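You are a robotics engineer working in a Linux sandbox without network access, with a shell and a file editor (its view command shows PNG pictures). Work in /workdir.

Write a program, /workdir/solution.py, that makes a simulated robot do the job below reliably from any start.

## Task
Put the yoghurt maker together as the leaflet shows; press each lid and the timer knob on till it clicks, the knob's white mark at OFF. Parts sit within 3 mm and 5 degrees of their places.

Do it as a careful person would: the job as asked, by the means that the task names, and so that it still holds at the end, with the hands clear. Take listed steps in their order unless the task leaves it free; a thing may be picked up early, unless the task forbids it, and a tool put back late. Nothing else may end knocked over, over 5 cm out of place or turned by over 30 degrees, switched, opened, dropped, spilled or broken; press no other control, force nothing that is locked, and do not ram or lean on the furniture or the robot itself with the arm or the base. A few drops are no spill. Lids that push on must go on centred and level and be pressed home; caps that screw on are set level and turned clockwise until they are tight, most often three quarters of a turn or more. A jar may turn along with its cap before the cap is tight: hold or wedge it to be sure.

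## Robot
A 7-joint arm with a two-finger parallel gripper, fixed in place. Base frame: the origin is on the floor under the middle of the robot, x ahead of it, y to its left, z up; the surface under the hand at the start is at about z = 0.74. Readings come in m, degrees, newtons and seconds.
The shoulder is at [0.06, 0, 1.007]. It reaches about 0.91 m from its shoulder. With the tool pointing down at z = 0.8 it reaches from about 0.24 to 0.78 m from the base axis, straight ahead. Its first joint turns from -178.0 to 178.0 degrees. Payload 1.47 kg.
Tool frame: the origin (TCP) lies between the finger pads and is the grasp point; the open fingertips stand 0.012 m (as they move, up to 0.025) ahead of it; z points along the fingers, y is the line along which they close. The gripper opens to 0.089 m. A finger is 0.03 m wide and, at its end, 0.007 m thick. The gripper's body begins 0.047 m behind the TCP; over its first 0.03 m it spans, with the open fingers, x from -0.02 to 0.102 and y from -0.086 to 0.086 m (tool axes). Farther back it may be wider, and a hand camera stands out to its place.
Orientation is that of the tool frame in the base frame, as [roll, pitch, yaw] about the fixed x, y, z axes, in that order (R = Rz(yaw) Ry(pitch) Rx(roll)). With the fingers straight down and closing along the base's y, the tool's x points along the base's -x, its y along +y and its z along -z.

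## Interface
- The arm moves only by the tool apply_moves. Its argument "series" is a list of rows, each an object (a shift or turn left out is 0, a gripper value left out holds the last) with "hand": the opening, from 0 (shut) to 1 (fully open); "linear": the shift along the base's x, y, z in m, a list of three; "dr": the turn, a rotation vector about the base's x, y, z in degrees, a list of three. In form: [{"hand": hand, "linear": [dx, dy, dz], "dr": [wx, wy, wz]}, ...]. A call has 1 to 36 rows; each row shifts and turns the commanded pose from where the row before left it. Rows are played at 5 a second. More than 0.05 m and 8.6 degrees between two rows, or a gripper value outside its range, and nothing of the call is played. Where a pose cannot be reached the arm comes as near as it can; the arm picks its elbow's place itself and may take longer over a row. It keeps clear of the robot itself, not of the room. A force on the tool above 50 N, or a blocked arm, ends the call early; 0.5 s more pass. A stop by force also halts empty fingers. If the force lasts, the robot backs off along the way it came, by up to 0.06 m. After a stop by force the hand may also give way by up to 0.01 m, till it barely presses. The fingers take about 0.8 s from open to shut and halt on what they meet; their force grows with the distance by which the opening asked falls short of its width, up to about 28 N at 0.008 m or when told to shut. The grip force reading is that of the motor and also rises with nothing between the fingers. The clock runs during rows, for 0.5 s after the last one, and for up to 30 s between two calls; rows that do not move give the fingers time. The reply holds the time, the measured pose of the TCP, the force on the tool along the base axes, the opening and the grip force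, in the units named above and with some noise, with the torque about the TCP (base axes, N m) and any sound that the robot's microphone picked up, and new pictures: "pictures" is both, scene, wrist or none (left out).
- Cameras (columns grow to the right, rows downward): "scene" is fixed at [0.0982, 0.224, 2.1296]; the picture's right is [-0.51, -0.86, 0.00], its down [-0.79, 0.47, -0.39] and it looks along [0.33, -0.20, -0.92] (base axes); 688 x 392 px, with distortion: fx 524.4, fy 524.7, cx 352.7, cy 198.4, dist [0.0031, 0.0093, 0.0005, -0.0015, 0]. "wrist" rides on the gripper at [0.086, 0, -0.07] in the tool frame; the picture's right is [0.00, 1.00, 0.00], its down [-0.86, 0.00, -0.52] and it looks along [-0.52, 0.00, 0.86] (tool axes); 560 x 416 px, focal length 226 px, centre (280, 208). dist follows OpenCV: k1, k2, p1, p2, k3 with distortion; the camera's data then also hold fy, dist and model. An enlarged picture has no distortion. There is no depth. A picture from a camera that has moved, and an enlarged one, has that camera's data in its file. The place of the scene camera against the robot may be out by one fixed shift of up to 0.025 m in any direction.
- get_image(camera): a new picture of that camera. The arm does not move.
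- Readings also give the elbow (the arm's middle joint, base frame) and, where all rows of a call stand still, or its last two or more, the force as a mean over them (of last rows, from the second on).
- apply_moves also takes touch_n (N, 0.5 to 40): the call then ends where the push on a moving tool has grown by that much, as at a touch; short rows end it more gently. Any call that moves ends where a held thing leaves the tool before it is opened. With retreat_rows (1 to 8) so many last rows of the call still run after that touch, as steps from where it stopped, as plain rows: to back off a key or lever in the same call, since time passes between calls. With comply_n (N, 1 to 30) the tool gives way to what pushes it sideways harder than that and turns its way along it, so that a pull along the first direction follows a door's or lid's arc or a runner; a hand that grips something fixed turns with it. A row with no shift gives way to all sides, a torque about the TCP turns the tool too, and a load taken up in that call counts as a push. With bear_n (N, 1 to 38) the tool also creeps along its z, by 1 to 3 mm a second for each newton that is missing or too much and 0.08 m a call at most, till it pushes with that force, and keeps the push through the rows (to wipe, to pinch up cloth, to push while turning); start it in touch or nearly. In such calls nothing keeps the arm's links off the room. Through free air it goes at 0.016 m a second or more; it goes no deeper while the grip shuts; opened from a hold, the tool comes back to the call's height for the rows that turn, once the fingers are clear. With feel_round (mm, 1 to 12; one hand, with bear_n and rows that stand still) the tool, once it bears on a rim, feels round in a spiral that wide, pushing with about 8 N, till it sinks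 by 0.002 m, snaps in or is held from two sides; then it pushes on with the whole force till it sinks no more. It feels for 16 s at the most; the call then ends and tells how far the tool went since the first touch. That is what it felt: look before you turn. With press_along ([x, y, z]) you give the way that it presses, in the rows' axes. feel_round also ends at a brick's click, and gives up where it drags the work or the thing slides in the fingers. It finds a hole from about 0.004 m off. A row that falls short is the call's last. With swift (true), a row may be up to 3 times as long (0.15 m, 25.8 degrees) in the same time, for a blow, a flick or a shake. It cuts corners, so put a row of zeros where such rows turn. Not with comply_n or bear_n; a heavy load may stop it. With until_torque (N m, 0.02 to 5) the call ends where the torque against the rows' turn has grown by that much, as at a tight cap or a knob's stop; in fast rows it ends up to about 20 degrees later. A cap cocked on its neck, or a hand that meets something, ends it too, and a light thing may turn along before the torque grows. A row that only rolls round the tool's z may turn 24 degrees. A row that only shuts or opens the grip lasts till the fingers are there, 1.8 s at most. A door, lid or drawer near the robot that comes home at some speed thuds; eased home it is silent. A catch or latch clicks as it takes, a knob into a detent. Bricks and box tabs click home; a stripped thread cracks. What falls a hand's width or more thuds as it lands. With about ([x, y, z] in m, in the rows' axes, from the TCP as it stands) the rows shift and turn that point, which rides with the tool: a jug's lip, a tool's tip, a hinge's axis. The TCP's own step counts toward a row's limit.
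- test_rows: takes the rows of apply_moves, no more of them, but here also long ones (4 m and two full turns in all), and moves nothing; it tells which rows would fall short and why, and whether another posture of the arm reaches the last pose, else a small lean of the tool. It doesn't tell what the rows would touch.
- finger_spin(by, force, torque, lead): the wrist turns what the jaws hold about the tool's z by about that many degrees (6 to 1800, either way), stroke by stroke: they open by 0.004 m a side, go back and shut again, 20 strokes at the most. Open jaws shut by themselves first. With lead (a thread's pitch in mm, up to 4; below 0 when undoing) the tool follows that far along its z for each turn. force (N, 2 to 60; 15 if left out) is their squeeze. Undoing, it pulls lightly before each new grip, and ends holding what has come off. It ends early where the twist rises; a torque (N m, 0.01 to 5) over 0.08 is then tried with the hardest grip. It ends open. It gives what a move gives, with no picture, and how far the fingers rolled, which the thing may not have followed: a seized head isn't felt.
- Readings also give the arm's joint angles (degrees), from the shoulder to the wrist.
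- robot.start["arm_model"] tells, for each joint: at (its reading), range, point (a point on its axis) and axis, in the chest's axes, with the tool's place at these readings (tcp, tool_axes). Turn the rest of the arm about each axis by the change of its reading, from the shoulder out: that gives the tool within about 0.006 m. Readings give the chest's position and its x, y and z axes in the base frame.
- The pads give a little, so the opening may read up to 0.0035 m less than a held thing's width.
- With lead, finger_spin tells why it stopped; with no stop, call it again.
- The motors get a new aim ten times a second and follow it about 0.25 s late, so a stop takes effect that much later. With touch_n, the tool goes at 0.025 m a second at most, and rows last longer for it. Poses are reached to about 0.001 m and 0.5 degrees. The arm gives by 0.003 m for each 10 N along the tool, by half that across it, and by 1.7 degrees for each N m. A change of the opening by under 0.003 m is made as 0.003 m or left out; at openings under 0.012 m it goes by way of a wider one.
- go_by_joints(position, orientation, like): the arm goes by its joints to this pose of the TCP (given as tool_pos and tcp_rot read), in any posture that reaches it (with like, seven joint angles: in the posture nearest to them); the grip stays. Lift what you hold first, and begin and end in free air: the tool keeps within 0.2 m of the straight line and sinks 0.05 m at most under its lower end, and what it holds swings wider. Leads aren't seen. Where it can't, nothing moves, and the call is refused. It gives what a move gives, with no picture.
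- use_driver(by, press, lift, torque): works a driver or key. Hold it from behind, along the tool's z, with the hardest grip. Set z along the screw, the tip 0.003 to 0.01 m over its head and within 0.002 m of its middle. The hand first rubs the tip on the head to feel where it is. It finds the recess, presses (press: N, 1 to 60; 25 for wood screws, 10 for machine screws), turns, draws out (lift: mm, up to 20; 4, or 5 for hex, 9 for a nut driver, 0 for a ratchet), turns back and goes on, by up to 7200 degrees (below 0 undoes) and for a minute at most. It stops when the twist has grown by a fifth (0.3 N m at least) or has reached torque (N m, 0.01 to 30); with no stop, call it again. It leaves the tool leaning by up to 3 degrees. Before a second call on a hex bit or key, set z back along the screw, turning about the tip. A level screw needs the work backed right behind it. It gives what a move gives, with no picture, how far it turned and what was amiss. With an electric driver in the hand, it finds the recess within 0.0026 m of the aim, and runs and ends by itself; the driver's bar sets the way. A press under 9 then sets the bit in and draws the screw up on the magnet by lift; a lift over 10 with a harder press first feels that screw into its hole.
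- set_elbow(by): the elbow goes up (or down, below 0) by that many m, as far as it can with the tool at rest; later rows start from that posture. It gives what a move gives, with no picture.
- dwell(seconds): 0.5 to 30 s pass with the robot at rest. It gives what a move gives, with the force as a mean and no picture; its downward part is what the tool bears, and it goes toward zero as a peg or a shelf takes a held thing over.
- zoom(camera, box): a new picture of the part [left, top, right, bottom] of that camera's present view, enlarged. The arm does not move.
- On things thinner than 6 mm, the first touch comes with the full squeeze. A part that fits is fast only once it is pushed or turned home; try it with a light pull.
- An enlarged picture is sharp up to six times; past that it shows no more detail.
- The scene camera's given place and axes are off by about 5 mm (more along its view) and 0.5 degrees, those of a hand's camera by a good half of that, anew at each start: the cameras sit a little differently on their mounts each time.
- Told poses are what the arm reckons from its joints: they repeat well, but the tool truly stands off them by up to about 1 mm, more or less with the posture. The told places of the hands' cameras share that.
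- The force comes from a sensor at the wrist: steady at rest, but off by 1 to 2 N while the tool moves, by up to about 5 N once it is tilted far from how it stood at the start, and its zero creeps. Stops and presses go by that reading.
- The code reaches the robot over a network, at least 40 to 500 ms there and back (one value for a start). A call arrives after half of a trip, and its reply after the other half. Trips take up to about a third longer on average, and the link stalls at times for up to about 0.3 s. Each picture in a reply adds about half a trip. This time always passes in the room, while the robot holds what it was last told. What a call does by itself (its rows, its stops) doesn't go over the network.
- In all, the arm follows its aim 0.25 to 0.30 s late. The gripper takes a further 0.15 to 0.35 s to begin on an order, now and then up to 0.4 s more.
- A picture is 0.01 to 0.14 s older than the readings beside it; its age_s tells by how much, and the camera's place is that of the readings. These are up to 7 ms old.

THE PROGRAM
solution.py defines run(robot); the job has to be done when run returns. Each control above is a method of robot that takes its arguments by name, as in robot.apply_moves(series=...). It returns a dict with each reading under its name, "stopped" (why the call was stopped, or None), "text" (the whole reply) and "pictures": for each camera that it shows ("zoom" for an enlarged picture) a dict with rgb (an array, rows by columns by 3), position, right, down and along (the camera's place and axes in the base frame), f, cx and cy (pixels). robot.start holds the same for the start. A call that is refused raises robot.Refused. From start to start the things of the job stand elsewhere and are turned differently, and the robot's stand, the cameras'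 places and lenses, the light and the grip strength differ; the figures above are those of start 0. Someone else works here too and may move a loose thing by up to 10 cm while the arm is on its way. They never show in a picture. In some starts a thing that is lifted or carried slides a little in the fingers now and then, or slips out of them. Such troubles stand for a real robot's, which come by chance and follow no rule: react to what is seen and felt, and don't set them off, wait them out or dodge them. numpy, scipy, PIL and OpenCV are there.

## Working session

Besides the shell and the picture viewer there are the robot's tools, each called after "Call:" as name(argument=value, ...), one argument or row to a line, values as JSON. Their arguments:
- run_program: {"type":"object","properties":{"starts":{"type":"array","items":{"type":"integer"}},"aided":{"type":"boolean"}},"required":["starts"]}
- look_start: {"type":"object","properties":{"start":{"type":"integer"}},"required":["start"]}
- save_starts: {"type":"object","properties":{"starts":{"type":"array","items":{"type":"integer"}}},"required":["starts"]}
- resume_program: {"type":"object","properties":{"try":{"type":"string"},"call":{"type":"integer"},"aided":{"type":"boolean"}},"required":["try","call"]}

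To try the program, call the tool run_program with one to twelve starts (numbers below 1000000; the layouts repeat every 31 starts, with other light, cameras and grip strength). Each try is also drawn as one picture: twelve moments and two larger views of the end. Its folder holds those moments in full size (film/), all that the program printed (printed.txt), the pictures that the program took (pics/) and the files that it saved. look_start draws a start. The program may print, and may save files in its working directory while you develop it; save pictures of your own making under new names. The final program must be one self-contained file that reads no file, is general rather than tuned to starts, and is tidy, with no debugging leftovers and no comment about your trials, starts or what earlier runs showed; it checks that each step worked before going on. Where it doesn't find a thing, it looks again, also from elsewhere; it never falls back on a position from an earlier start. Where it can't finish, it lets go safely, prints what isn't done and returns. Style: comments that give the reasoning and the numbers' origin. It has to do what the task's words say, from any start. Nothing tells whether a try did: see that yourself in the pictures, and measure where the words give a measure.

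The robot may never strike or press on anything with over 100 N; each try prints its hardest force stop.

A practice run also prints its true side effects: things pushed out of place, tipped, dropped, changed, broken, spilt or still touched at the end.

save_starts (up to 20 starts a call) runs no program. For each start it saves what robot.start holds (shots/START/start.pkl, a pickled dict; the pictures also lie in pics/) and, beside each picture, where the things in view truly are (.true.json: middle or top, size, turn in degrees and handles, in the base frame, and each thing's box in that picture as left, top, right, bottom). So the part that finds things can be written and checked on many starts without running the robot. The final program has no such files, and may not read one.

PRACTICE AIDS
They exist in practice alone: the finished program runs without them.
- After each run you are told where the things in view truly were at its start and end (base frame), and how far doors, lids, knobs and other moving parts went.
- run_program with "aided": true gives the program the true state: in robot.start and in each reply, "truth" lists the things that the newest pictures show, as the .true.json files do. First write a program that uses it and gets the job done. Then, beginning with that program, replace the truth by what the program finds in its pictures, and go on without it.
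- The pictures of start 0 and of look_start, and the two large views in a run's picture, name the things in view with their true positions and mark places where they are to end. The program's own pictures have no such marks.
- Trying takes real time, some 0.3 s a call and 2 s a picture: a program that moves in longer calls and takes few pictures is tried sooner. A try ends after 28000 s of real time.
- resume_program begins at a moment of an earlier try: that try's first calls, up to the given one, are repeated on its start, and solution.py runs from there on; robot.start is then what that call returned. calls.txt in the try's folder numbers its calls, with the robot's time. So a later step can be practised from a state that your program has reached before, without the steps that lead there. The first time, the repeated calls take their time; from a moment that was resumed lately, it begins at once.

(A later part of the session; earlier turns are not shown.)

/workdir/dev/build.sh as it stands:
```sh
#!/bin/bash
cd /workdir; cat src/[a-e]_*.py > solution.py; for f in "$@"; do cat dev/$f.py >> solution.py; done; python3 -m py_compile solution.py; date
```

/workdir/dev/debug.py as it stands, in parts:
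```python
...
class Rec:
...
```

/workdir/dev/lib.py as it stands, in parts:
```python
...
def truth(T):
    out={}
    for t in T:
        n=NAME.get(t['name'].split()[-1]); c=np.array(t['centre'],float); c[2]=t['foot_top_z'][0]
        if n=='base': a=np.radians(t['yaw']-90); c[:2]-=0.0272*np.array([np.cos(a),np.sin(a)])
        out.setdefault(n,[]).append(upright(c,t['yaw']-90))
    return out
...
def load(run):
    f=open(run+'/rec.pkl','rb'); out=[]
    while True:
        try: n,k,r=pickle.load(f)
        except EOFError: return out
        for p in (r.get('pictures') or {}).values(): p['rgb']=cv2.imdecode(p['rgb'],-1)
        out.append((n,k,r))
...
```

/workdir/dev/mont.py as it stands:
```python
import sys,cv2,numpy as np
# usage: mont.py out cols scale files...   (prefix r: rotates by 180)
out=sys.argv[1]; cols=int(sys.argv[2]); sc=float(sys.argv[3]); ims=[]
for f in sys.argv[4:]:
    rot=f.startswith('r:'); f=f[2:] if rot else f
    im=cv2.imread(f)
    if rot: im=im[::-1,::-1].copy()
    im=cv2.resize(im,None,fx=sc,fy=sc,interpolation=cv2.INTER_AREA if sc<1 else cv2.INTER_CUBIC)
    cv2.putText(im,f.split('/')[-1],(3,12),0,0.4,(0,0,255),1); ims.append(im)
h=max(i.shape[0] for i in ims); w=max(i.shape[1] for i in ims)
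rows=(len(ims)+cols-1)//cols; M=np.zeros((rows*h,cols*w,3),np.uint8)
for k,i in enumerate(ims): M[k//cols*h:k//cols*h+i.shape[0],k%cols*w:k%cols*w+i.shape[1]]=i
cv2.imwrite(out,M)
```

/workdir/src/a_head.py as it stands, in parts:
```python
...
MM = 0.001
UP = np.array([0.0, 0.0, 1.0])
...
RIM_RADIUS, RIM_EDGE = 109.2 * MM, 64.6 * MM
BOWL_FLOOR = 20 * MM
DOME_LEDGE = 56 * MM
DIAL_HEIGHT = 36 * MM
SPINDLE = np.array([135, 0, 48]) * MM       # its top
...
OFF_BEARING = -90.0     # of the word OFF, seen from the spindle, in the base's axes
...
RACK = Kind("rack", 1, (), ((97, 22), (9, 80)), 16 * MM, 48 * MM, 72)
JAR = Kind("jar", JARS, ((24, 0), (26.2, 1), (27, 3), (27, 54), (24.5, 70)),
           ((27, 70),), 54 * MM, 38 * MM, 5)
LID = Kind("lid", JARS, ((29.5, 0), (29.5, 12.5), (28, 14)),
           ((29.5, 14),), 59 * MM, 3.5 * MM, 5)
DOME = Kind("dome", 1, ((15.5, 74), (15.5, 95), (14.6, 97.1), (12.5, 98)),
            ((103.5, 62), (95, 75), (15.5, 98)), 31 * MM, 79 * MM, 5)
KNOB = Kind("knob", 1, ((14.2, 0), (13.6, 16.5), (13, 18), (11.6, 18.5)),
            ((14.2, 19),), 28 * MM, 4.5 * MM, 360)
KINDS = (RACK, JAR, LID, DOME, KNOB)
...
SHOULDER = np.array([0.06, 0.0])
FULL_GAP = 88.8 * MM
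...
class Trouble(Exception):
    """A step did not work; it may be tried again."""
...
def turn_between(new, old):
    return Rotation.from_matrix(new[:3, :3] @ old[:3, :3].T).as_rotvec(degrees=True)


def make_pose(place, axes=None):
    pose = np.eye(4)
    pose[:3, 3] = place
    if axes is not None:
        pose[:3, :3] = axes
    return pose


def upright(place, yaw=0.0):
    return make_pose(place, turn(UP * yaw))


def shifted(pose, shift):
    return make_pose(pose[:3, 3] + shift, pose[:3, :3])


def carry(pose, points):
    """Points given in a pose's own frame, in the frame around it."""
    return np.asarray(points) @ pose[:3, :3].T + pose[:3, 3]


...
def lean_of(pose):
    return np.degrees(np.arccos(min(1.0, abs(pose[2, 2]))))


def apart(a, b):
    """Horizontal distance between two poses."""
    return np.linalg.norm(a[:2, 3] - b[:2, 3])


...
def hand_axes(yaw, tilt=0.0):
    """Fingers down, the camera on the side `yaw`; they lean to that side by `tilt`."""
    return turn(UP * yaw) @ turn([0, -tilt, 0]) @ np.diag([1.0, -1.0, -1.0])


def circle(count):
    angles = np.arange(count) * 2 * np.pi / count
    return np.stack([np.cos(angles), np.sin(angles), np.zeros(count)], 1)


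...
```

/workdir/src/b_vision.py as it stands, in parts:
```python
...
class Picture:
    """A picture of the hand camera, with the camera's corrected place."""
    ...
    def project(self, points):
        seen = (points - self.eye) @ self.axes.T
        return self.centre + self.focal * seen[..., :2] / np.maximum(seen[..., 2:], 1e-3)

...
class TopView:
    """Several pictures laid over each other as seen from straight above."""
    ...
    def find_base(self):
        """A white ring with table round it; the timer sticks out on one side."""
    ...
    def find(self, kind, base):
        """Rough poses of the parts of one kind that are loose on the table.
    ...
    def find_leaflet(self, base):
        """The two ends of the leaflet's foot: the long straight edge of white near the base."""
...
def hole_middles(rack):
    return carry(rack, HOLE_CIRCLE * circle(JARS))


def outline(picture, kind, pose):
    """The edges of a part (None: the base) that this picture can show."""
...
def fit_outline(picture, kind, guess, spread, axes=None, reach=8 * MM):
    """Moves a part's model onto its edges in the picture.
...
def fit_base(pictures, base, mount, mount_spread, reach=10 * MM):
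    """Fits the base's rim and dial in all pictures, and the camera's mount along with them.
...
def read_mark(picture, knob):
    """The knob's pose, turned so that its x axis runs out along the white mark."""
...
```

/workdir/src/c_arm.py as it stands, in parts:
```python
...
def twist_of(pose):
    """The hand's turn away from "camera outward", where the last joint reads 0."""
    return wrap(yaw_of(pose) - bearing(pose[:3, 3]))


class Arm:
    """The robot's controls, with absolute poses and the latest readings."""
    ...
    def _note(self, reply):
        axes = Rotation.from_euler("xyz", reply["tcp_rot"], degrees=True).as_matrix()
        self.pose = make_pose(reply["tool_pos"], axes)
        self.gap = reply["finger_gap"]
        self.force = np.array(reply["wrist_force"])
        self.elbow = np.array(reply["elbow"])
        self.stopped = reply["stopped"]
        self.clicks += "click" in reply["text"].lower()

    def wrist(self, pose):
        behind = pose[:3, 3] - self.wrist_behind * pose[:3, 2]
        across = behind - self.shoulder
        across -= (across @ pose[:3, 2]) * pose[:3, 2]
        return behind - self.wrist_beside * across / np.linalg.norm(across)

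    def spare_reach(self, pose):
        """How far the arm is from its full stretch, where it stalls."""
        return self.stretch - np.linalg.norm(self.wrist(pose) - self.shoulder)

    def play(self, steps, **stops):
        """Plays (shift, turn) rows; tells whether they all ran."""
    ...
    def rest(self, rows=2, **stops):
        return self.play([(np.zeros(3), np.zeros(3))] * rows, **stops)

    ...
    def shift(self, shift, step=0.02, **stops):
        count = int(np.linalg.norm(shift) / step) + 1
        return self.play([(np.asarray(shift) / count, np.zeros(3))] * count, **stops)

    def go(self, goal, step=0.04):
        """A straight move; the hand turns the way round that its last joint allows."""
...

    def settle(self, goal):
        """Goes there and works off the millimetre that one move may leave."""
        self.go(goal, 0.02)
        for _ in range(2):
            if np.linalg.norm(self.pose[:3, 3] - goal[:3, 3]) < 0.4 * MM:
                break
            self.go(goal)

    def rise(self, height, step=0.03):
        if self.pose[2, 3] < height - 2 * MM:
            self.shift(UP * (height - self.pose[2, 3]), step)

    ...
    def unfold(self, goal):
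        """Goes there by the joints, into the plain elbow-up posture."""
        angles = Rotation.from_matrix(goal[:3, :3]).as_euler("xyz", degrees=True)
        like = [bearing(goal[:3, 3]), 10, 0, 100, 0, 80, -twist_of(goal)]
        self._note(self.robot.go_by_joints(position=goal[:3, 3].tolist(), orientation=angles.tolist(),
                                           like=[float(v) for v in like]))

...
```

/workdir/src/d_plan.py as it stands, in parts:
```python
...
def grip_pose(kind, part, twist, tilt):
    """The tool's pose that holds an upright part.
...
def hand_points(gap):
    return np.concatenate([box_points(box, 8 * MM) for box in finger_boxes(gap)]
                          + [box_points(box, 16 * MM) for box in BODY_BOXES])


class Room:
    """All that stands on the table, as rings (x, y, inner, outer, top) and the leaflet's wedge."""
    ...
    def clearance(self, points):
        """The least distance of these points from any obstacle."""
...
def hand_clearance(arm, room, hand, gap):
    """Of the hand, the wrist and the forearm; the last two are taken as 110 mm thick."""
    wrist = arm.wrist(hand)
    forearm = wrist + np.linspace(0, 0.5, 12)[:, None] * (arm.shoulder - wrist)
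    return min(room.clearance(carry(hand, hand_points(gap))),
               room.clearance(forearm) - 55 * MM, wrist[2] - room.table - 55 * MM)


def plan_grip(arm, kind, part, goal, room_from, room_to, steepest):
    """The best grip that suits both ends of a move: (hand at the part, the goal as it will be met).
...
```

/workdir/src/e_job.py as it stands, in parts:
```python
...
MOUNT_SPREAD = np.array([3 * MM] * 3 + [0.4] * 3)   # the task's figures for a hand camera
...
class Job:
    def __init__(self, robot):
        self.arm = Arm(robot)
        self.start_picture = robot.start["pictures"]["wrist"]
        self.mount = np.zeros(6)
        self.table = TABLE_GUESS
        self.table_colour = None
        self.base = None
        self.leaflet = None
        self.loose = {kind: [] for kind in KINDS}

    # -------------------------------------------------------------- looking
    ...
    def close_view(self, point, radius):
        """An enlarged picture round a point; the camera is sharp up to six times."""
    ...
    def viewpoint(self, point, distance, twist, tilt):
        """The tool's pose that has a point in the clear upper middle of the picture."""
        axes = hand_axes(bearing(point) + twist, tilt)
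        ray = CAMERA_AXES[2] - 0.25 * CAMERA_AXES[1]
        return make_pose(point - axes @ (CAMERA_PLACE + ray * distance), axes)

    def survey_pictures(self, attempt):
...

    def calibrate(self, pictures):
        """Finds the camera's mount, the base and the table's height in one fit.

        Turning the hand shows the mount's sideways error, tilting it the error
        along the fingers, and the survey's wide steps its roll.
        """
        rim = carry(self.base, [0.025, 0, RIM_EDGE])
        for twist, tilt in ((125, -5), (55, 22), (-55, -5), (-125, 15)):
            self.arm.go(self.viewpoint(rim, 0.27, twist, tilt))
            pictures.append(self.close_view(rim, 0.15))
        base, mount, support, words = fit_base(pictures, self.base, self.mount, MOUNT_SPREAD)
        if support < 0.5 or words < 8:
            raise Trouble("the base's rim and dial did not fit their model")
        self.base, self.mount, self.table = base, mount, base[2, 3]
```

```bash
cd /workdir && cat > dev/t2.py <<'E'
exec(open('dev/lib.py').read())
for f in ('c_arm','d_plan'): exec(compile(open(f'/workdir/src/{f}.py').read(),f,'exec'))
class Rb: pass
s=2
r=Rb(); r.start=pickle.load(open(f'shots/{s}/start.pkl','rb')); arm=Arm(r)
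print(arm.stretch,arm.wrist_behind,arm.wrist_beside,arm.shoulder)
T=truth(json.load(open(f'shots/{s}/pics/000_scene.true.json'))['things']); base=T['base'][0]
print([p[:2,3] for p in T['lid']],T['dome'][0][:2,3])
part=max(T['lid'],key=lambda p:np.linalg.norm(p[:2,3]-SHOULDER))
room=Room(base,None,[(DOME,T['dome'][0])])
for tilt in range(35,80,5):
    h=grip_pose(LID,part,0,tilt); w=arm.wrist(h)
    print(tilt,np.array([arm.spare_reach(h),arm.spare_reach(shifted(h,UP*.125)),room.clearance(carry(h,hand_points(.079))),hand_clearance(arm,room,h,.079),w[2]-.74,carry(h,hand_points(.079))[:,2].min()-.74])*1000)
for s in range(16):
    T=truth(json.load(open(f'shots/{s}/pics/000_scene.true.json'))['things'])
    print(s,{k:round(max(np.linalg.norm(p[:2,3]-SHOULDER) for p in v),3) for k,v in T.items()})
E
python3 dev/t2.py | sed 's/np.float64//g'; ls runs/005_start2/film; python3 dev/mont.py v/a.png 1 1 runs/005_start13/film.png
```

```text
0.6488801128071796 0.2468787 0.07592664151899053 [ 0.06 -0.    1.01]
[array([0.35, 0.09]), array([0.42, 0.22]), array([0.37, 0.37]), array([0.51, 0.37]), array([0.76, 0.49])] [0.68 0.32]
35 [ -5.23  -2.13   2.68   2.68 188.31   7.84]
40 [  7.3   14.09  -4.79  -4.79 169.85   7.56]
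45 [ 17.27  28.13 -12.77 -12.77 150.12   7.24]
50 [ 24.5   39.75 -18.22 -18.22 129.27   6.9 ]
55 [ 28.83  48.71 -21.58 -21.58 107.47   6.54]
60 [ 30.17  54.82 -31.79 -31.79  84.87   6.15]
65 [ 28.47  57.95 -36.09 -36.09  61.66   5.74]
70 [ 23.79  58.02 -46.07 -46.07  38.     5.31]
75 [ 20.61  55.02 -52.67 -52.67 160.76   3.52]
0 {'base': (0.571), 'rack': (0.677), 'jar': (0.777), 'dome': (0.693), 'lid': (0.743), 'knob': (0.43)}
1 {'base': (0.601), 'rack': (0.85), 'jar': (0.706), 'dome': (0.617), 'lid': (0.74), 'knob': (0.398)}
2 {'base': (0.569), 'rack': (0.674), 'jar': (0.793), 'dome': (0.696), 'lid': (0.856), 'knob': (0.348)}
3 {'base': (0.571), 'rack': (0.657), 'jar': (0.818), 'dome': (0.69), 'lid': (0.807), 'knob': (0.335)}
4 {'base': (0.574), 'rack': (0.646), 'jar': (0.834), 'dome': (0.716), 'lid': (0.778), 'knob': (0.349)}
5 {'base': (0.571), 'rack': (0.675), 'jar': (0.736), 'dome': (0.699), 'lid': (0.806), 'knob': (0.375)}
6 {'base': (0.567), 'rack': (0.67), 'jar': (0.833), 'dome': (0.701), 'lid': (0.766), 'knob': (0.323)}
7 {'base': (0.571), 'rack': (0.653), 'jar': (0.636), 'dome': (0.697), 'lid': (0.756), 'knob': (0.46)}
8 {'base': (0.576), 'rack': (0.64), 'jar': (0.843), 'dome': (0.648), 'lid': (0.859), 'knob': (0.341)}
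9 {'base': (0.624), 'rack': (0.646), 'jar': (0.859), 'dome': (0.683), 'lid': (0.768), 'knob': (0.38)}
10 {'base': (0.574), 'rack': (0.656), 'jar': (0.811), 'dome': (0.695), 'lid': (0.763), 'knob': (0.353)}
11 {'base': (0.571), 'rack': (0.651), 'jar': (0.663), 'dome': (0.683), 'lid': (0.739), 'knob': (0.365)}
12 {'base': (0.582), 'rack': (0.653), 'jar': (0.824), 'dome': (0.683), 'lid': (0.842), 'knob': (0.377)}
13 {'base': (0.641), 'rack': (0.768), 'jar': (0.82), 'dome': (0.7), 'lid': (0.772), 'knob': (0.535)}
14 {'base': (0.61), 'rack': (0.667), 'jar': (0.836), 'dome': (0.674), 'lid': (0.822), 'knob': (0.314)}
15 {'base': (0.583), 'rack': (0.641), 'jar': (0.679), 'dome': (0.732), 'lid': (0.796), 'knob': (0.307)}
00_0s.png
01_0s.png
02_6s.png
03_6s.png
04_12s.png
05_12s.png
06_19s.png
07_19s.png
08_27s.png
09_27s.png
10_31s.png
11_31s.png
```

View /workdir/v/a.png

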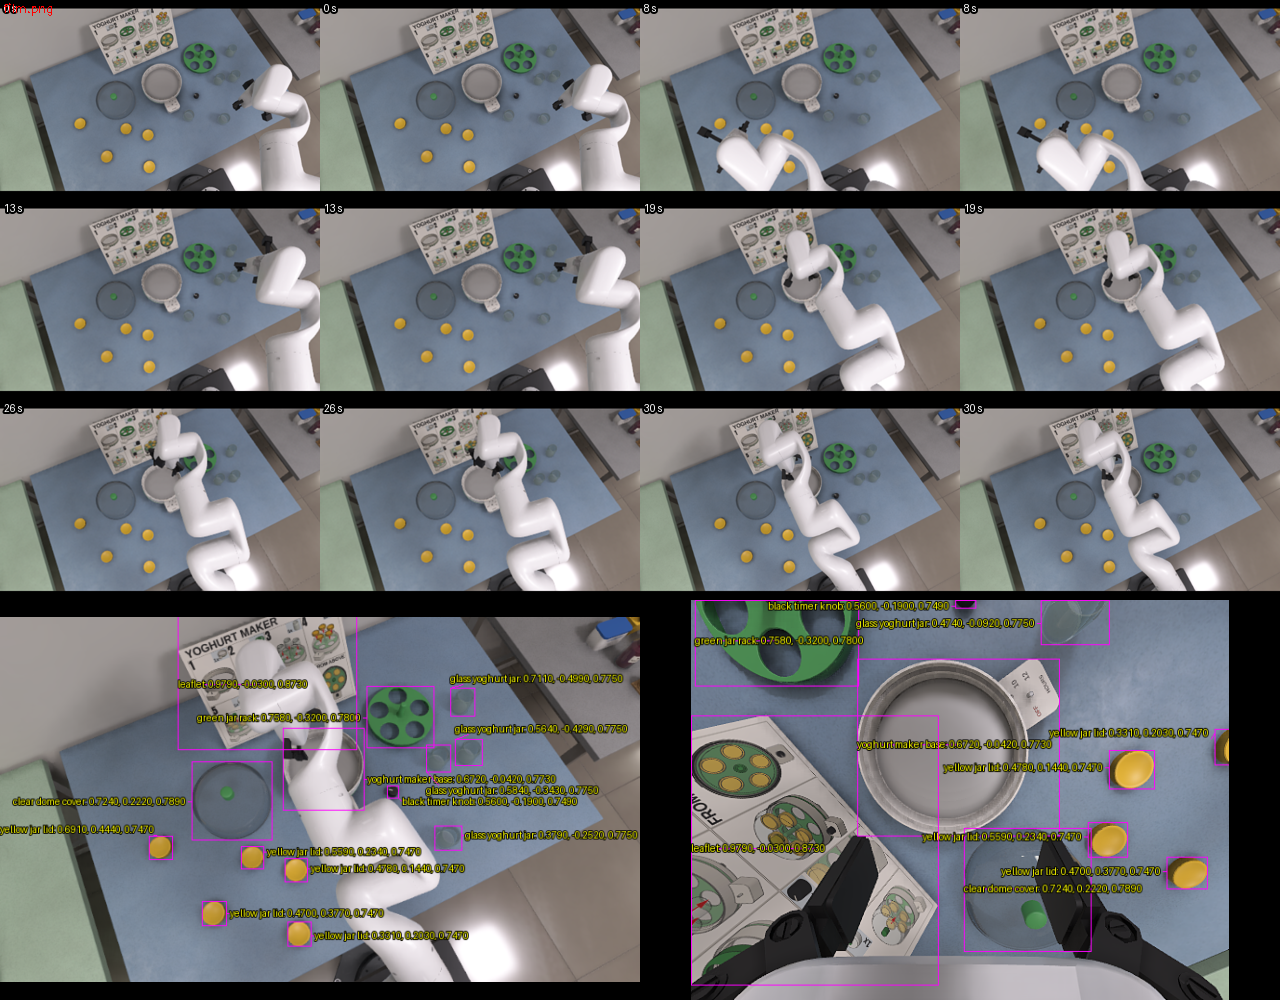

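```bash
cd /workdir && python3 - <<'E'
p='src/e_job.py'; s=open(p).read()
s=s[:s.index('    def calibrate')]
s=s.replace('''        self.loose = {kind: [] for kind in KINDS}
''','''        self.top_view = None
        self.loose = []         # (kind, pose) of what stands on the table
        self.fitted = []        # (kind, pose in the base's frame) of what is in place
        self.held = None        # (kind, pose in the tool's frame)
''')
s+='''    def calibrate(self, pictures):
        """Finds the camera's mount, the base and the table's height in one fit.

        Turning the hand shows the mount's sideways error, tilting it the error
        along the fingers, and the survey's wide steps its roll.
        """
        rim = carry(self.base, [0.025, 0, RIM_EDGE])
        views = list(pictures)
        for twist, tilt in ((125, -5), (55, 22), (-55, -5), (-125, 5)):
            self.arm.go(self.viewpoint(rim, 0.27, twist, tilt))
            views += [self.close_view(rim, 0.15), self.close_view(carry(self.base, SPINDLE), 0.05)]
        base, mount, support, words = fit_base(views, self.base, self.mount, MOUNT_SPREAD)
        if support < 0.5 or words < 8:
            raise Trouble("the base's rim and dial did not fit their model")
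        self.base, self.mount, self.table = base, mount, base[2, 3]

    def survey(self, attempt=0):
        self.arm.rise(self.table + 0.3)
        pictures = self.survey_pictures(attempt)
        if self.base is None:
            self.table_colour = np.median([p.table_colour for p in pictures], axis=0)
            self.base = TopView(pictures, self.table).find_base()
            self.calibrate(pictures)
        self.top_view = TopView(pictures, self.table)
        self.leaflet = self.top_view.find_leaflet(self.base)
        self.loose = [(kind, pose) for kind in KINDS for pose in self.top_view.find(kind, self.base)]

    def locate(self, kind, guess, reach=8 * MM):
        """The exact pose of a part that stands upright near the guess, and the tool's."""
        radius, top = kind.solid[0] if kind is not DOME else kind.solid[-1]
        middle = carry(guess, UP * (kind.tips if kind is not LID else 7 * MM))
        picture = self.close_view(middle, (1.6 * radius * MM + reach))
        pose, support = fit_outline(picture, kind, guess, [reach, reach, 0, 0, 0, 5 * (kind is RACK)], reach=reach)
        note("locate", kind.name, (pose - guess)[:3, 3] / MM, support)
        if support < 0.5:
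            raise Trouble(f"the {kind.name} is not where it was seen")
        if kind is KNOB:
            pose = read_mark(picture, pose)
            if pose is None:
                raise Trouble("the knob's mark can't be read")
        return pose, picture.tool

    # -------------------------------------------------------------- moving

    def room(self, without=()):
        parts = self.loose + [(kind, self.base @ pose) for kind, pose in self.fitted]
        return Room(self.base, self.leaflet,
                    [(kind, pose) for kind, pose in parts if not any(pose is other for other in without)])

    def safe_height(self):
        return max(self.table + CARRY_HEIGHT, self.room().rings[:, 4].max() + 25 * MM)

    def travel(self, goal):
        """To a pose above the parts. Far out, the hand moves only radially, to miss the leaflet."""
        def pulled_in(pose):
            way = np.append(pose[:2, 3] - SHOULDER, 0)
            return shifted(pose, way * min(0, 0.62 / np.linalg.norm(way) - 1))

        if apart(self.arm.pose, goal) > 0.1:
            for far in (self.arm.pose, goal):
                if apart(far, pulled_in(far)) > 0.06:
                    self.arm.go(pulled_in(far))
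        self.arm.go(goal)

    def lower(self, distance, force=5):
        """Straight down; tells whether the way was free."""
        return self.arm.shift(-UP * distance, 5 * MM, touch_n=force)

    def look_down_on(self, kind, part):
        for tilt in range(0, 61, 5):
            hover = shifted(grip_pose(kind, part, 0, tilt), UP * (self.safe_height() - self.table))
            if self.arm.spare_reach(hover) > 12 * MM:
                break
        self.arm.opening = FULL_GAP
        self.travel(hover)
        return self.locate(kind, part, 15 * MM)[0]

    def take(self, kind, part, hand):
        grip = np.linalg.inv(part) @ hand
        lift = self.safe_height() - self.table
        over = kind.solid[-1][1] * MM - kind.tips + 12 * MM
        self.arm.opening = kind.width + OPEN_TO_TAKE
        self.travel(shifted(hand, UP * lift))
        if not self.lower(lift - over):
            raise Trouble("the hand met something on its way down")
        part, tool = self.locate(kind, part)
        self.arm.nudge(tool, shifted(part @ grip, UP * over))
        if not self.lower(over):
            raise Trouble(f"the fingers landed on the {kind.name}")
        part, tool = self.locate(kind, part, 3 * MM)
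        held = np.linalg.inv(tool) @ part
        note("held", (held - np.linalg.inv(grip))[:3, 3] / MM)
        self.arm.grip(kind.width - 10 * MM)
        note("gap", self.arm.gap / MM)
        if not -4 * MM < self.arm.gap - kind.width < 2 * MM:
            raise Trouble(f"the fingers did not close on the {kind.name}")
        held[1, 3] = 0      # the fingers centre it
        self.held = kind, held
        self.check_hold()
        self.arm.shift(UP * lift, 0.02)
        self.check_hold()

    def check_hold(self):
        kind, held = self.held
        radius, top = kind.solid[0] if kind is not DOME else kind.solid[-1]
        picture = self.close_view(carry(self.arm.pose @ held, UP * kind.tips), 1.7 * radius * MM + 5 * MM)
        pose, support = fit_outline(picture, kind, picture.tool @ held,
                                    [2 * MM, 0.3 * MM, 3 * MM, 0, 5, 3 * (kind is RACK)], picture.tool[:3, :3], 5 * MM)
        now = np.linalg.inv(picture.tool) @ pose
        note("hold", kind.name, (now - held)[:3, 3] / MM, turn_between(now, held), support, self.arm.gap / MM)
        keep(picture, kind, picture.tool @ held, pose)
        return picture.tool

    def put(self, goal, approach, in_base):
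        kind, held = self.held
        hand = goal @ np.linalg.inv(held)
        lift = self.safe_height() - goal[2, 3]
        self.travel(shifted(hand, UP * lift))
        self.check_hold()
        if in_base:
            picture = self.close_view(carry(self.base, [0, 0, RIM_EDGE]), 0.14)
            base, support = fit_outline(picture, None, self.base, [5 * MM, 5 * MM, 0, 0, 0, 0])
            note("base", (base - self.base)[:3, 3] / MM, support)
            keep(picture, None, self.base, base)
        if not self.lower(lift - approach):
            raise Trouble("met something")
        tool = self.check_hold()
        self.arm.nudge(tool, shifted(hand, UP * approach))
        self.arm.shift(-UP * (approach + 25 * MM), 2 * MM, touch_n=4)
        self.arm.rest(3)
        tool = self.check_hold()
        note("touch", ((tool @ held) - goal)[:3, 3] / MM, self.arm.force)
        if in_base and kind in (LID, KNOB):
            clicks = self.arm.clicks
            for k in range(12):
                self.arm.shift(-UP * 1.5 * MM, 0.8 * MM)
                note("press", ((self.arm.pose @ held) - goal)[:3, 3] / MM, self.arm.force, self.arm.clicks - clicks)
                if self.arm.clicks > clicks or abs(self.arm.force[2]) > 38:
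                    break
            self.check_hold()
            self.arm.shift(UP * 0.3 * MM * abs(self.arm.force[2]))
        self.arm.grip(kind.width + OPEN_TO_LEAVE)
        self.held = None
        self.arm.shift(UP * (lift + 5 * MM), 0.02)

    def free_spot(self, kind, part):
        room = self.room([part])
        spots = [np.array([x, y, self.table]) for x in np.arange(0.34, 0.62, 0.02) for y in np.arange(-0.4, 0.41, 0.02)]
        radius = kind.solid[0][0] * MM
        return upright(max(spots, key=lambda p: min(room.clearance(p[None]) - radius, 0.07) - 0.03 * np.linalg.norm(p - part[:3, 3])))

    def next_goal(self, kind):
        done = sum(k is kind for k, _ in self.fitted)
        if kind is RACK:
            return upright(UP * BOWL_FLOOR)
        if kind is DOME:
            return upright(UP * DOME_LEDGE)
        if kind is KNOB:
            return upright([SPINDLE[0], 0, DIAL_HEIGHT + 1 * MM], OFF_BEARING)
        hole = upright(hole_middles(self.fitted[0][1])[np.argsort(hole_middles(self.fitted[0][1])[:, 0])[done]])
        return hole if kind is JAR else shifted(hole, UP * 60 * MM)

    def fit_one(self, kind):
        old = min((p for k, p in self.loose if k is kind), key=lambda p: np.linalg.norm(p[:2, 3] - SHOULDER))
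        old[:] = self.look_down_on(kind, old)
        part = old
        local = self.next_goal(kind)
        goal = self.base @ local
        room = self.room([part])
        plan = plan_grip(self.arm, kind, part, goal, room, room, {JAR: 20, LID: 20, KNOB: 35}.get(kind, 60))
        in_base = plan is not None
        if plan is None:
            plan = plan_grip(self.arm, kind, part, self.free_spot(kind, part), room, room, 65)
        hand, goal = plan
        note("plan", kind.name, part[:2, 3], in_base, lean_of(hand), twist_of(hand))
        self.take(kind, part.copy(), hand)
        self.loose = [(k, p) for k, p in self.loose if p is not part]
        self.put(goal, {RACK: 55, JAR: 30, LID: 20, DOME: 20, KNOB: 20}[kind] * MM if in_base else 15 * MM, in_base)
        if in_base:
            self.fitted.append((kind, np.linalg.inv(self.base) @ goal))
        else:
            self.loose.append((kind, goal))

    def assemble(self):
        self.arm.rise(1.08)
        self.arm.unfold(make_pose([0.48, 0, 1.12], hand_axes(0)))
        self.survey()
        for kind in KINDS:
            failures = 0
            while sum(k is kind for k, _ in self.fitted) < kind.count and failures < 3:
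                try:
                    self.fit_one(kind)
                except Trouble as why:
                    print("TROUBLE", why)
                    failures += 1
                    if self.held:
                        return
                    self.arm.rise(self.safe_height() + 0.04)
                    self.survey()
        self.arm.rise(1.0)


'''
open(p,'w').write(s)
p='src/c_arm.py'; s=open(p).read()
a=s.index('    def settle'); b=s.index('    def rise')
s=s[:a]+'''    def nudge(self, now, goal):
        """The small move from a pose that the camera's data give, which are the finer ones."""
        way, swing = goal[:3, 3] - now[:3, 3], turn_between(goal, now)
        count = int(max(np.linalg.norm(way) / 0.01, np.linalg.norm(swing) / 4)) + 1
        self.play([(way / count, swing / count)] * count)

'''+s[b:]
open(p,'w').write(s)
E
cat >> dev/debug.py <<'E'
_R=[None]
def note(*a): print(f'[{_R[0].n}]',*[round(float(x),2) if isinstance(x,(float,np.floating)) else x for x in a],flush=True)
def keep(picture,kind,guess,pose):
    _pk.dump((picture.tool,picture.gap,kind.name if kind else None,guess,pose,_R[0].n),_R[1]); _R[1].flush()
E
cat > dev/x_run.py <<'E'
def run(robot):
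    robot=Rec(robot); _R[:]=[robot,open('keep.pkl','wb')]; j=Job(robot)
    try: j.assemble()
    finally: _pk.dump((j.base,j.mount,j.table_colour),open('cal.pkl','wb'))
E
dev/build.sh debug x_run
```

```text
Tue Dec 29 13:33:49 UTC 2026
```

Call:
run_program(
  starts=[7],
  aided=true,
)

```text
start 7: the program ran to its end; ended at 94 s after 59 calls; force stops 0; side effects: ym jar0 is still touched; picture: runs/006_start7/film.png
truly, at the start (base frame, m): yoghurt maker base middle [0.603, 0.02, 0.773], turned -90.0 degrees; green jar rack middle [0.666, -0.242, 0.78], turned -87.0 degrees; glass yoghurt jar middle [0.344, -0.063, 0.775], turned 31.0 degrees; glass yoghurt jar middle [0.303, -0.206, 0.775], turned 117.0 degrees; glass yoghurt jar middle [0.479, -0.25, 0.775], turned -116.0 degrees; glass yoghurt jar middle [0.389, -0.402, 0.775], turned -105.0 degrees; glass yoghurt jar middle [0.527, -0.432, 0.775], turned 77.0 degrees; clear dome cover middle [0.705, 0.263, 0.789], turned -92.0 degrees; yellow jar lid middle [0.42, 0.223, 0.747], turned -89.0 degrees; yellow jar lid middle [0.52, 0.227, 0.747], turned -144.0 degrees; yellow jar lid middle [0.461, 0.357, 0.747], turned -148.0 degrees; yellow jar lid middle [0.466, 0.495, 0.747], turned -166.0 degrees; yellow jar lid middle [0.677, 0.437, 0.747], turned -17.0 degrees; black timer knob middle [0.483, -0.18, 0.749], turned 173.0 degrees
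truly, at the end (base frame, m): yoghurt maker base middle [0.603, 0.02, 0.773], turned -90.0 degrees; green jar rack middle [0.631, 0.02, 0.814], turned -90.0 degrees; glass yoghurt jar middle [0.681, -0.017, 0.827], turned 5.0 degrees; glass yoghurt jar middle [0.303, -0.206, 0.775], turned 117.0 degrees; glass yoghurt jar middle [0.479, -0.25, 0.775], turned -116.0 degrees; glass yoghurt jar middle [0.389, -0.402, 0.775], turned -105.0 degrees; glass yoghurt jar middle [0.527, -0.432, 0.775], turned 77.0 degrees; clear dome cover middle [0.705, 0.263, 0.789], turned -92.0 degrees; yellow jar lid middle [0.42, 0.223, 0.747], turned -89.0 degrees; yellow jar lid middle [0.52, 0.227, 0.747], turned -144.0 degrees; yellow jar lid middle [0.461, 0.357, 0.747], turned -148.0 degrees; yellow jar lid middle [0.466, 0.495, 0.747], turned -166.0 degrees; yellow jar lid middle [0.677, 0.437, 0.747], turned -17.0 degrees; black timer knob middle [0.483, -0.18, 0.749], turned 173.0 degrees; leaflet middle [0.929, 0.02, 0.873], turned -90.0 degrees
[22] locate rack [-0.9 -0.5 -0. ] 1.0
[22] plan rack [ 0.66 -0.24] True 0.0 0.0
[25] locate rack [ 0.23 -0.23 -0.  ] 0.96
[28] locate rack [-0.11  0.22 -0.  ] 0.96
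[28] held [ 0.2  -0.19 -0.21]
[29] gap 15.5
[30] hold rack [-0.08  0.11  0.13] [-0.    0.11  0.04] 0.97 15.5
[32] hold rack [-0.11  0.14  0.27] [-0.    0.02  0.04] 0.96 15.5
[34] hold rack [-0.1   0.17  0.28] [ 0. -0. -0.] 0.98 15.5
[35] base [-0.41 -0.12  0.  ] 0.57
[37] hold rack [-0.11  0.17  0.22] [-0.    0.03  0.02] 0.96 15.5
[41] hold rack [-0.19  0.33  0.28] [-0.   -0.16 -0.12] 0.96 15.5
[41] touch [ 0.54  0.11 14.  ] [-0.2  0.   0.6]
[45] locate jar [-1.83  0.04 -0.  ] 0.69
[45] plan jar [ 0.34 -0.06] True 0.0 0.0
[48] locate jar [-0.36 -0.41 -0.  ] 0.67
[51] locate jar [-0.52 -0.03 -0.  ] 0.62
[51] held [-0.84  0.16 -0.  ]
[52] gap 54.0
[53] hold jar [-0.35  0.11  0.78] [ 0.   -0.88  0.  ] 0.92 54.0
[55] hold jar [-0.46  0.08  0.7 ] [-0.  -1.3 -0. ] 0.96 54.0
[57] hold jar [-5.08 -0.1  -1.9 ] [-0.   -4.16 -0.  ] 0.39 54.0
[58] base [-0.54  0.   -0.  ] 0.99
TROUBLE met something
```

```bash
cd /workdir && tail -22 runs/006_start7/log.txt | cut -c1-260; cat > dev/show.py <<'E'
# usage: show.py run cols n1 n2 ... ; overlays kept fits (guess blue, fit red)
exec(open('dev/lib.py').read())
run=sys.argv[1]; R=load(glob.glob(f'runs/{run}*')[0]); d=glob.glob(f'runs/{run}*')[0]
base,m,tc=pickle.load(open(d+'/cal.pkl','rb')); K={}
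f=open(d+'/keep.pkl','rb')
while True:
    try: k=pickle.load(f); K[k[-1]]=k
    except EOFError: break
KN={k.name:k for k in KINDS}; KN[None]=None
ims=[]
for n in map(int,sys.argv[3:]):
    r=R[n][2]; gap=[x[2]['finger_gap'] for x in R[:n] if 'finger_gap' in x[2]][-1]
    p=Picture(list(r['pictures'].values())[0],m,gap,tc); im=p.rgb.astype(np.uint8).copy()
    if n in K:
        for pose,col in ((K[n][3],(0,0,255)),(K[n][4],(255,0,0))):
            pts,_=outline(p,KN[K[n][2]],pose)
            for q in p.project(carry(pose,pts))[::2]: cv2.circle(im,(int(q[0]),int(q[1])),1,col,-1)
    cv2.putText(im,str(n),(3,14),0,.5,(255,0,0),1); ims.append(im)
c=int(sys.argv[2]); ims+=[ims[0]*0]*(-len(ims)%c)
M=np.vstack([np.hstack(ims[i:i+c]) for i in range(0,len(ims),c)])[:,:,::-1]
if M.shape[1]>1400: M=cv2.resize(M,None,fx=1400/M.shape[1],fy=1400/M.shape[1],interpolation=cv2.INTER_AREA)
cv2.imwrite('v/a.png',M)
E
python3 dev/show.py 006 3 34 35 41 48 51 53 55 57 58
```

```text
38 apply {'n': 1, 'd': [1.2, -0.7, -0.7], 'h': 6.0} t=60.3 p=[0.6311, 0.0197, 0.8882] F=[0.1, -0.2, -0.7] gap=0.0155 q=[0, 24, 2, 99, -1, 58, 27] 
39 apply {'touch_n': 4, 'n': 36, 'd': [0.0, 0.0, -70.2], 'h': 6.0} t=65.5 p=[0.6311, 0.0197, 0.8475] F=[-0.1, -0.2, 0.5] gap=0.0155 q=[0, 27, 2, 101, -1, 52, 27] stopped in row 23: the force on the tool changed by as much as was asked; the commanded pose now l
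40 apply {'n': 3, 'd': [0.0, 0.0, 0.0], 'h': 6.0} t=66.8 p=[0.6311, 0.0197, 0.8475] F=[-0.2, 0.0, 0.6] gap=0.0155 q=[0, 27, 2, 101, -1, 52, 27] mean force: [-0.02, -0.2, 0.45]
41 zoom
42 apply {'n': 1, 'd': [0.0, 0.0, 0.0], 'h': 24.0} t=68.3 p=[0.6311, 0.0197, 0.8475] F=[0.3, -0.2, 0.3] gap=0.0239 q=[0, 27, 2, 101, -1, 52, 27] mean force: [0.05, -0.22, 0.32]
43 apply {'n': 6, 'd': [0.0, 0.0, 110.0], 'h': 24.0} t=70.2 p=[0.6305, 0.0195, 0.9567] F=[-0.1, -0.1, -0.2] gap=0.0239 q=[0, 20, 2, 93, 0, 68, 27] 
44 apply {'n': 9, 'd': [-284.0, -83.0, -31.0], 'h': 88.8} t=72.7 p=[0.3463, -0.0634, 0.9261] F=[-0.2, 0.2, 0.5] gap=0.0888 q=[-6, -33, -6, 154, -4, 60, 3] 
45 zoom
46 apply {'n': 1, 'd': [-1.6, -0.1, -0.4], 'h': 74.0} t=74.7 p=[0.3464, -0.0638, 0.9256] F=[0.0, -0.1, 0.4] gap=0.0739 q=[-6, -33, -6, 154, -4, 60, 3] 
47 apply {'touch_n': 5, 'n': 17, 'd': [0.0, 0.0, -81.0], 'h': 74.0} t=78.8 p=[0.3457, -0.0636, 0.8445] F=[0.3, 0.1, 0.2] gap=0.0739 q=[-6, -23, -6, 162, -4, 42, 3] 
48 zoom
49 apply {'n': 1, 'd': [-0.4, -0.1, 0.3], 'h': 74.0} t=79.9 p=[0.3455, -0.0636, 0.8443] F=[0.1, 0.1, 0.1] gap=0.0739 q=[-6, -24, -7, 162, -4, 41, 3] 
50 apply {'touch_n': 5, 'n': 9, 'd': [0.0, 0.0, -44.0], 'h': 74.0} t=82.4 p=[0.3452, -0.0637, 0.8006] F=[0.2, -0.1, 0.0] gap=0.0739 q=[-6, -15, -7, 164, -4, 30, 2] 
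51 zoom
52 apply {'n': 1, 'd': [0.0, 0.0, 0.0], 'h': 44.0} t=84.2 p=[0.3451, -0.0637, 0.8009] F=[0.1, -0.1, 0.4] gap=0.054 q=[-6, -15, -8, 164, -4, 30, 2] mean force: [0.01, -0.12, 0.23]
53 zoom
54 apply {'n': 7, 'd': [0.0, 0.0, 125.0], 'h': 44.0} t=86.5 p=[0.3446, -0.0636, 0.9257] F=[0.1, -0.5, -0.3] gap=0.054 q=[-6, -34, -6, 154, -4, 59, 3] 
55 zoom
56 apply {'n': 10, 'd': [336.7, 45.9, -0.0], 'h': 44.0} t=89.5 p=[0.6813, -0.018, 0.9251] F=[-0.2, 0.2, -0.9] gap=0.054 q=[-1, 32, -1, 80, 0, 68, 36] 
57 zoom
58 zoom
59 apply {'touch_n': 5, 'n': 15, 'd': [0.0, 0.0, -75.0], 'h': 44.0} t=93.9 p=[0.6817, -0.0182, 0.8526] F=[0.1, 0.2, 0.3] gap=0.054 q=[-1, 36, -1, 86, 0, 58, 36] stopped in row 15: the force on the tool changed by as much as was asked; the commanded pose now li
```

View /workdir/v/a.png

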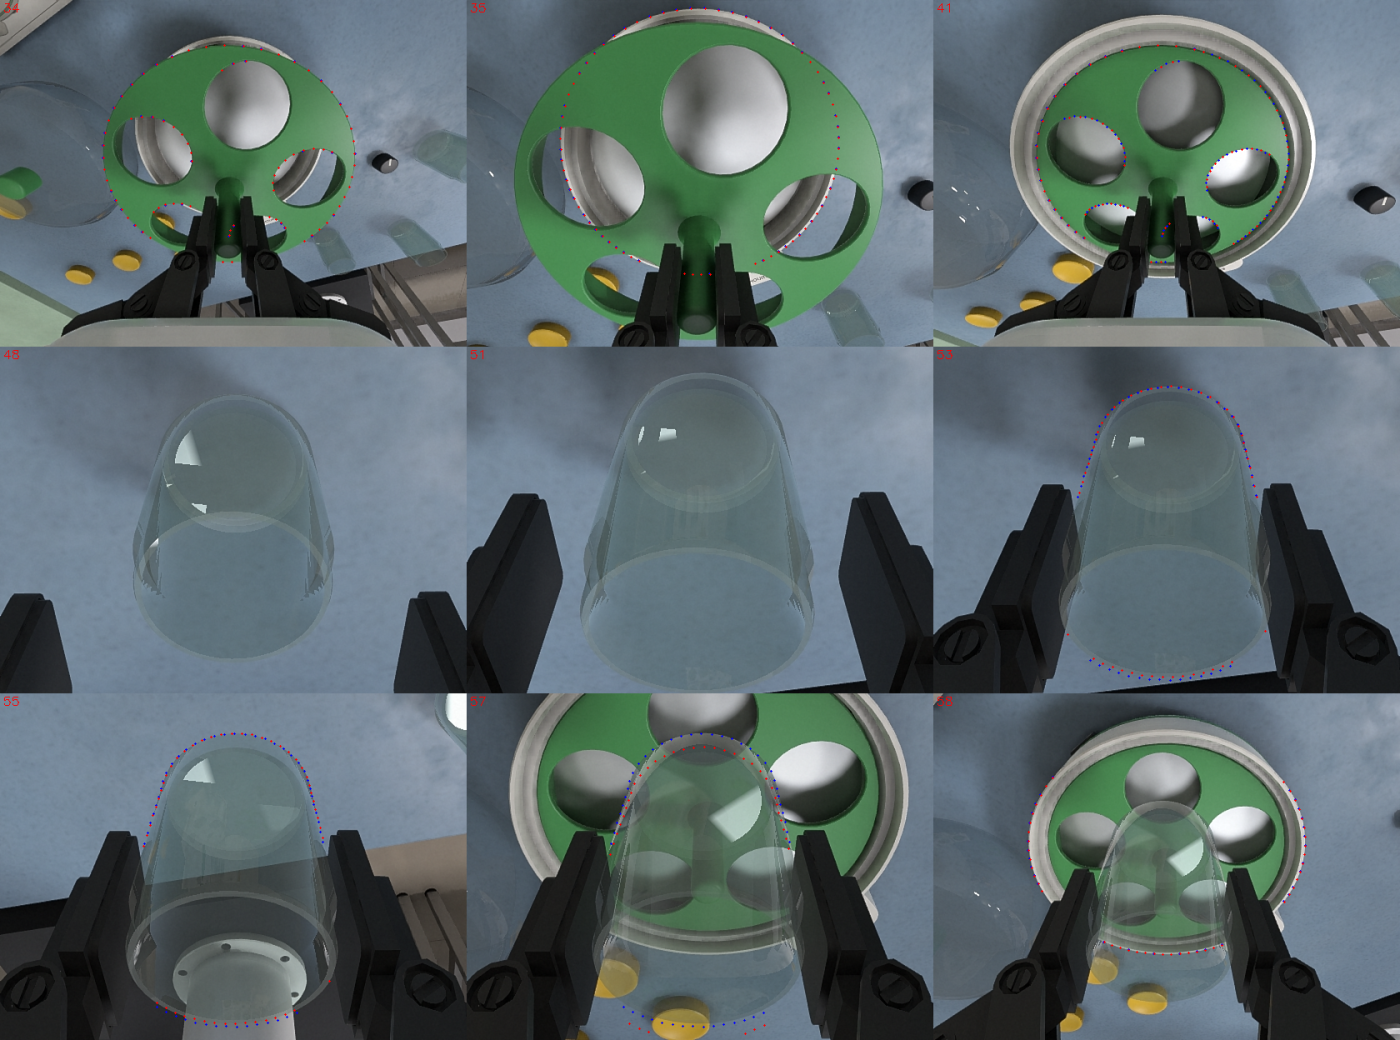

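```bash
cd /workdir && sed -i 's/^BOWL_FLOOR = 20/BOWL_FLOOR = 34/' src/a_head.py && python3 - <<'E'
p='src/e_job.py'; s=open(p).read()
s=s.replace('''        self.arm.shift(-UP * (approach + 25 * MM), 2 * MM, touch_n=4)
''','''        if in_base:
            picture = self.close_view(carry(self.base, [0, 0, RIM_EDGE]), 0.14)
            base, support = fit_outline(picture, None, self.base, [5 * MM, 5 * MM, 0, 0, 0, 0])
            note("base", (base - self.base)[:3, 3] / MM, support)
            keep(picture, None, self.base, base)
        self.arm.shift(-UP * (approach + 25 * MM), 2 * MM, touch_n=12 if kind is JAR else 5)
''')
s=s.replace('''        note("locate", kind.name, (pose - guess)[:3, 3] / MM, support)
''','''        note("locate", kind.name, (pose - guess)[:3, 3] / MM, support)
        keep(picture, kind, guess, pose)
''')
open(p,'w').write(s)
E
dev/build.sh debug x_run
```

```text
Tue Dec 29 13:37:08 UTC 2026
```

Call:
run_program(
  starts=[7],
  aided=true,
)

```text
start 7: the program ran to its end; ended at 533 s after 344 calls; force stops 0; side effects: none; picture: runs/007_start7/film.png
truly, at the start (base frame, m): yoghurt maker base middle [0.603, 0.02, 0.773], turned -90.0 degrees; green jar rack middle [0.666, -0.242, 0.78], turned -87.0 degrees; glass yoghurt jar middle [0.344, -0.063, 0.775], turned 31.0 degrees; glass yoghurt jar middle [0.303, -0.206, 0.775], turned 117.0 degrees; glass yoghurt jar middle [0.479, -0.25, 0.775], turned -116.0 degrees; glass yoghurt jar middle [0.389, -0.402, 0.775], turned -105.0 degrees; glass yoghurt jar middle [0.527, -0.432, 0.775], turned 77.0 degrees; clear dome cover middle [0.705, 0.263, 0.789], turned -92.0 degrees; yellow jar lid middle [0.42, 0.223, 0.747], turned -89.0 degrees;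 yellow jar lid middle [0.52, 0.227, 0.747], turned -144.0 degrees; yellow jar lid middle [0.461, 0.357, 0.747], turned -148.0 degrees; yellow jar lid middle [0.466, 0.495, 0.747], turned -166.0 degrees; yellow jar lid middle [0.677, 0.437, 0.747], turned -17.0 degrees; black timer knob middle [0.483, -0.18, 0.749], turned 173.0 degrees
truly, at the end (base frame, m): yoghurt maker base middle [0.603, 0.02, 0.773], turned -90.0 degrees; green jar rack middle [0.631, 0.02, 0.814], turned -90.0 degrees; glass yoghurt jar middle [0.683, -0.017, 0.809], turned 5.0 degrees; glass yoghurt jar middle [0.682, 0.057, 0.809], turned -153.0 degrees; glass yoghurt jar middle [0.611, 0.08, 0.809], turned -146.0 degrees; glass yoghurt jar middle [0.611, -0.039, 0.809], turned 9.0 degrees; glass yoghurt jar middle [0.567, 0.02, 0.809], turned 122.0 degrees; clear dome cover middle [0.705, 0.263, 0.789], turned -92.0 degrees; yellow jar lid middle [0.683, -0.017, 0.841], turned -124.0 degrees; yellow jar lid middle [0.52, 0.227, 0.747], turned -144.0 degrees; yellow jar lid middle [0.461, 0.357, 0.747], turned -148.0 degrees; yellow jar lid middle [0.466, 0.495, 0.747], turned -166.0 degrees; yellow jar lid middle [0.677, 0.437, 0.747], turned -17.0 degrees; black timer knob middle [0.495, 0.02, 0.786], turned -90.0 degrees
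 0.48 0.38] [-0.7  0.2  3. ] 0
[235] press [1.35 0.48 0.28] [-0.6  0.1  4.4] 0
[236] press [1.74 0.48 0.18] [-0.3 -0.2  6.6] 0
[237] press [2.28 0.48 0.18] [-1.6  0.   8.5] 0
[238] press [2.48 0.48 0.18] [-2.6 -0.1 10.9] 0
[239] press [2.63 0.37 0.18] [-3.4  0.  12.4] 0
[240] press [ 3.13  0.52 -0.02] [-5.2  0.1 15.3] 0
[241] press [ 3.21  0.41 -0.11] [-4.8  0.5 16.3] 0
[242] press [ 3.36  0.31 -0.71] [-4.9  0.2 18. ] 0
[243] press [ 3.8   0.31 -1.71] [-4.9 -0.3 18.2] 0
[244] press [ 4.2   0.41 -3.11] [-4.9 -0.2 18.2] 0
[245] press [ 4.44  0.3  -4.91] [-3.6  0.4 18.3] 0
[246] hold lid [-2.6   0.06 -3.22] [ 0.   -1.78  0.  ] 1.0 58.8
[251] locate lid [-0.11 -0.28 -0.  ] 0.5
[251] plan lid [0.52 0.23] True 0.0 120.0
[254] locate lid [ 0.59 -0.33 -0.  ] 0.54
[257] locate lid [ 0.07 -0.02 -0.  ] 0.46
TROUBLE the lid is not where it was seen
[267] locate lid [-0.27 -0.18 -0.  ] 0.49
TROUBLE the lid is not where it was seen
[278] locate dome [ 0.38 -0.04  0.  ] 0.42
TROUBLE the dome is not where it was seen
[288] locate dome [ 0.4  -0.55  0.  ] 0.36
TROUBLE the dome is not where it was seen
[298] locate dome [ 0.8  -0.36  0.  ] 0.44
TROUBLE the dome is not where it was seen
[307] locate knob [-0.13 -0.29  0.  ] 0.68
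[307] plan knob [ 0.48 -0.18] True 0.0 -75.0
[310] locate knob [-0.32  0.35  0.  ] 0.62
[313] locate knob [-0.31 -0.07  0.  ] 0.56
[313] held [-0.01  0.22 -0.14]
[314] gap 28.3
[315] hold knob [ 0.69  0.13 -0.73] [-0.    0.29  0.  ] 0.88 28.3
[317] hold knob [ 0.78  0.11 -0.9 ] [0.   0.06 0.  ] 1.0 28.3
[319] hold knob [ 0.8   0.13 -0.94] [ 0. -0.  0.] 1.0 28.3
[320] base [-0.38 -0.26  0.  ] 0.88
[322] hold knob [ 0.78  0.13 -0.93] [0.   0.01 0.  ] 1.0 28.3
[324] base [-0.28 -0.62  0.  ] 0.79
[327] hold knob [ 0.26  0.12 -0.53] [ 0.   -0.19 -0.  ] 0.45 28.3
[327] touch [ 0.11 -0.03  1.24] [0.2 0.  0.3]
[328] press [1.03 0.11 1.02] [0.  0.3 2.6] 0
[329] press [1.13 0.11 0.92] [-2.1  0.   7.2] 0
[330] press [1.14 0.11 0.82] [-1.6 -0.8 10.5] 0
[331] press [ 1.29 -0.09  0.72] [-4.7 -1.9 13.4] 0
[332] press [ 1.24 -0.04  0.62] [-5.1 -1.1 17. ] 0
[333] press [ 1.34 -0.04  0.62] [-7.9 -1.9 20.1] 0
[334] press [ 1.49 -0.04  0.22] [-7.2 -1.1 22. ] 0
[335] press [ 2.09 -0.14 -1.48] [-7.3 -1.4 22.2] 0
[336] press [ 2.19 -0.34 -2.98] [-7.4 -1.2 21.9] 0
[337] press [ 2.49 -0.24 -4.18] [-7.4 -1.2 22.5] 0
[338] press [ 2.79 -0.04 -5.28] [-7.6 -1.1 23.6] 0
[339] press [ 2.79 -0.04 -5.58] [-7.3 -1.4 26.5] 0
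[340] hold knob [0.24 0.03 0.71] [0.   0.23 0.  ] 0.03 28.8
```

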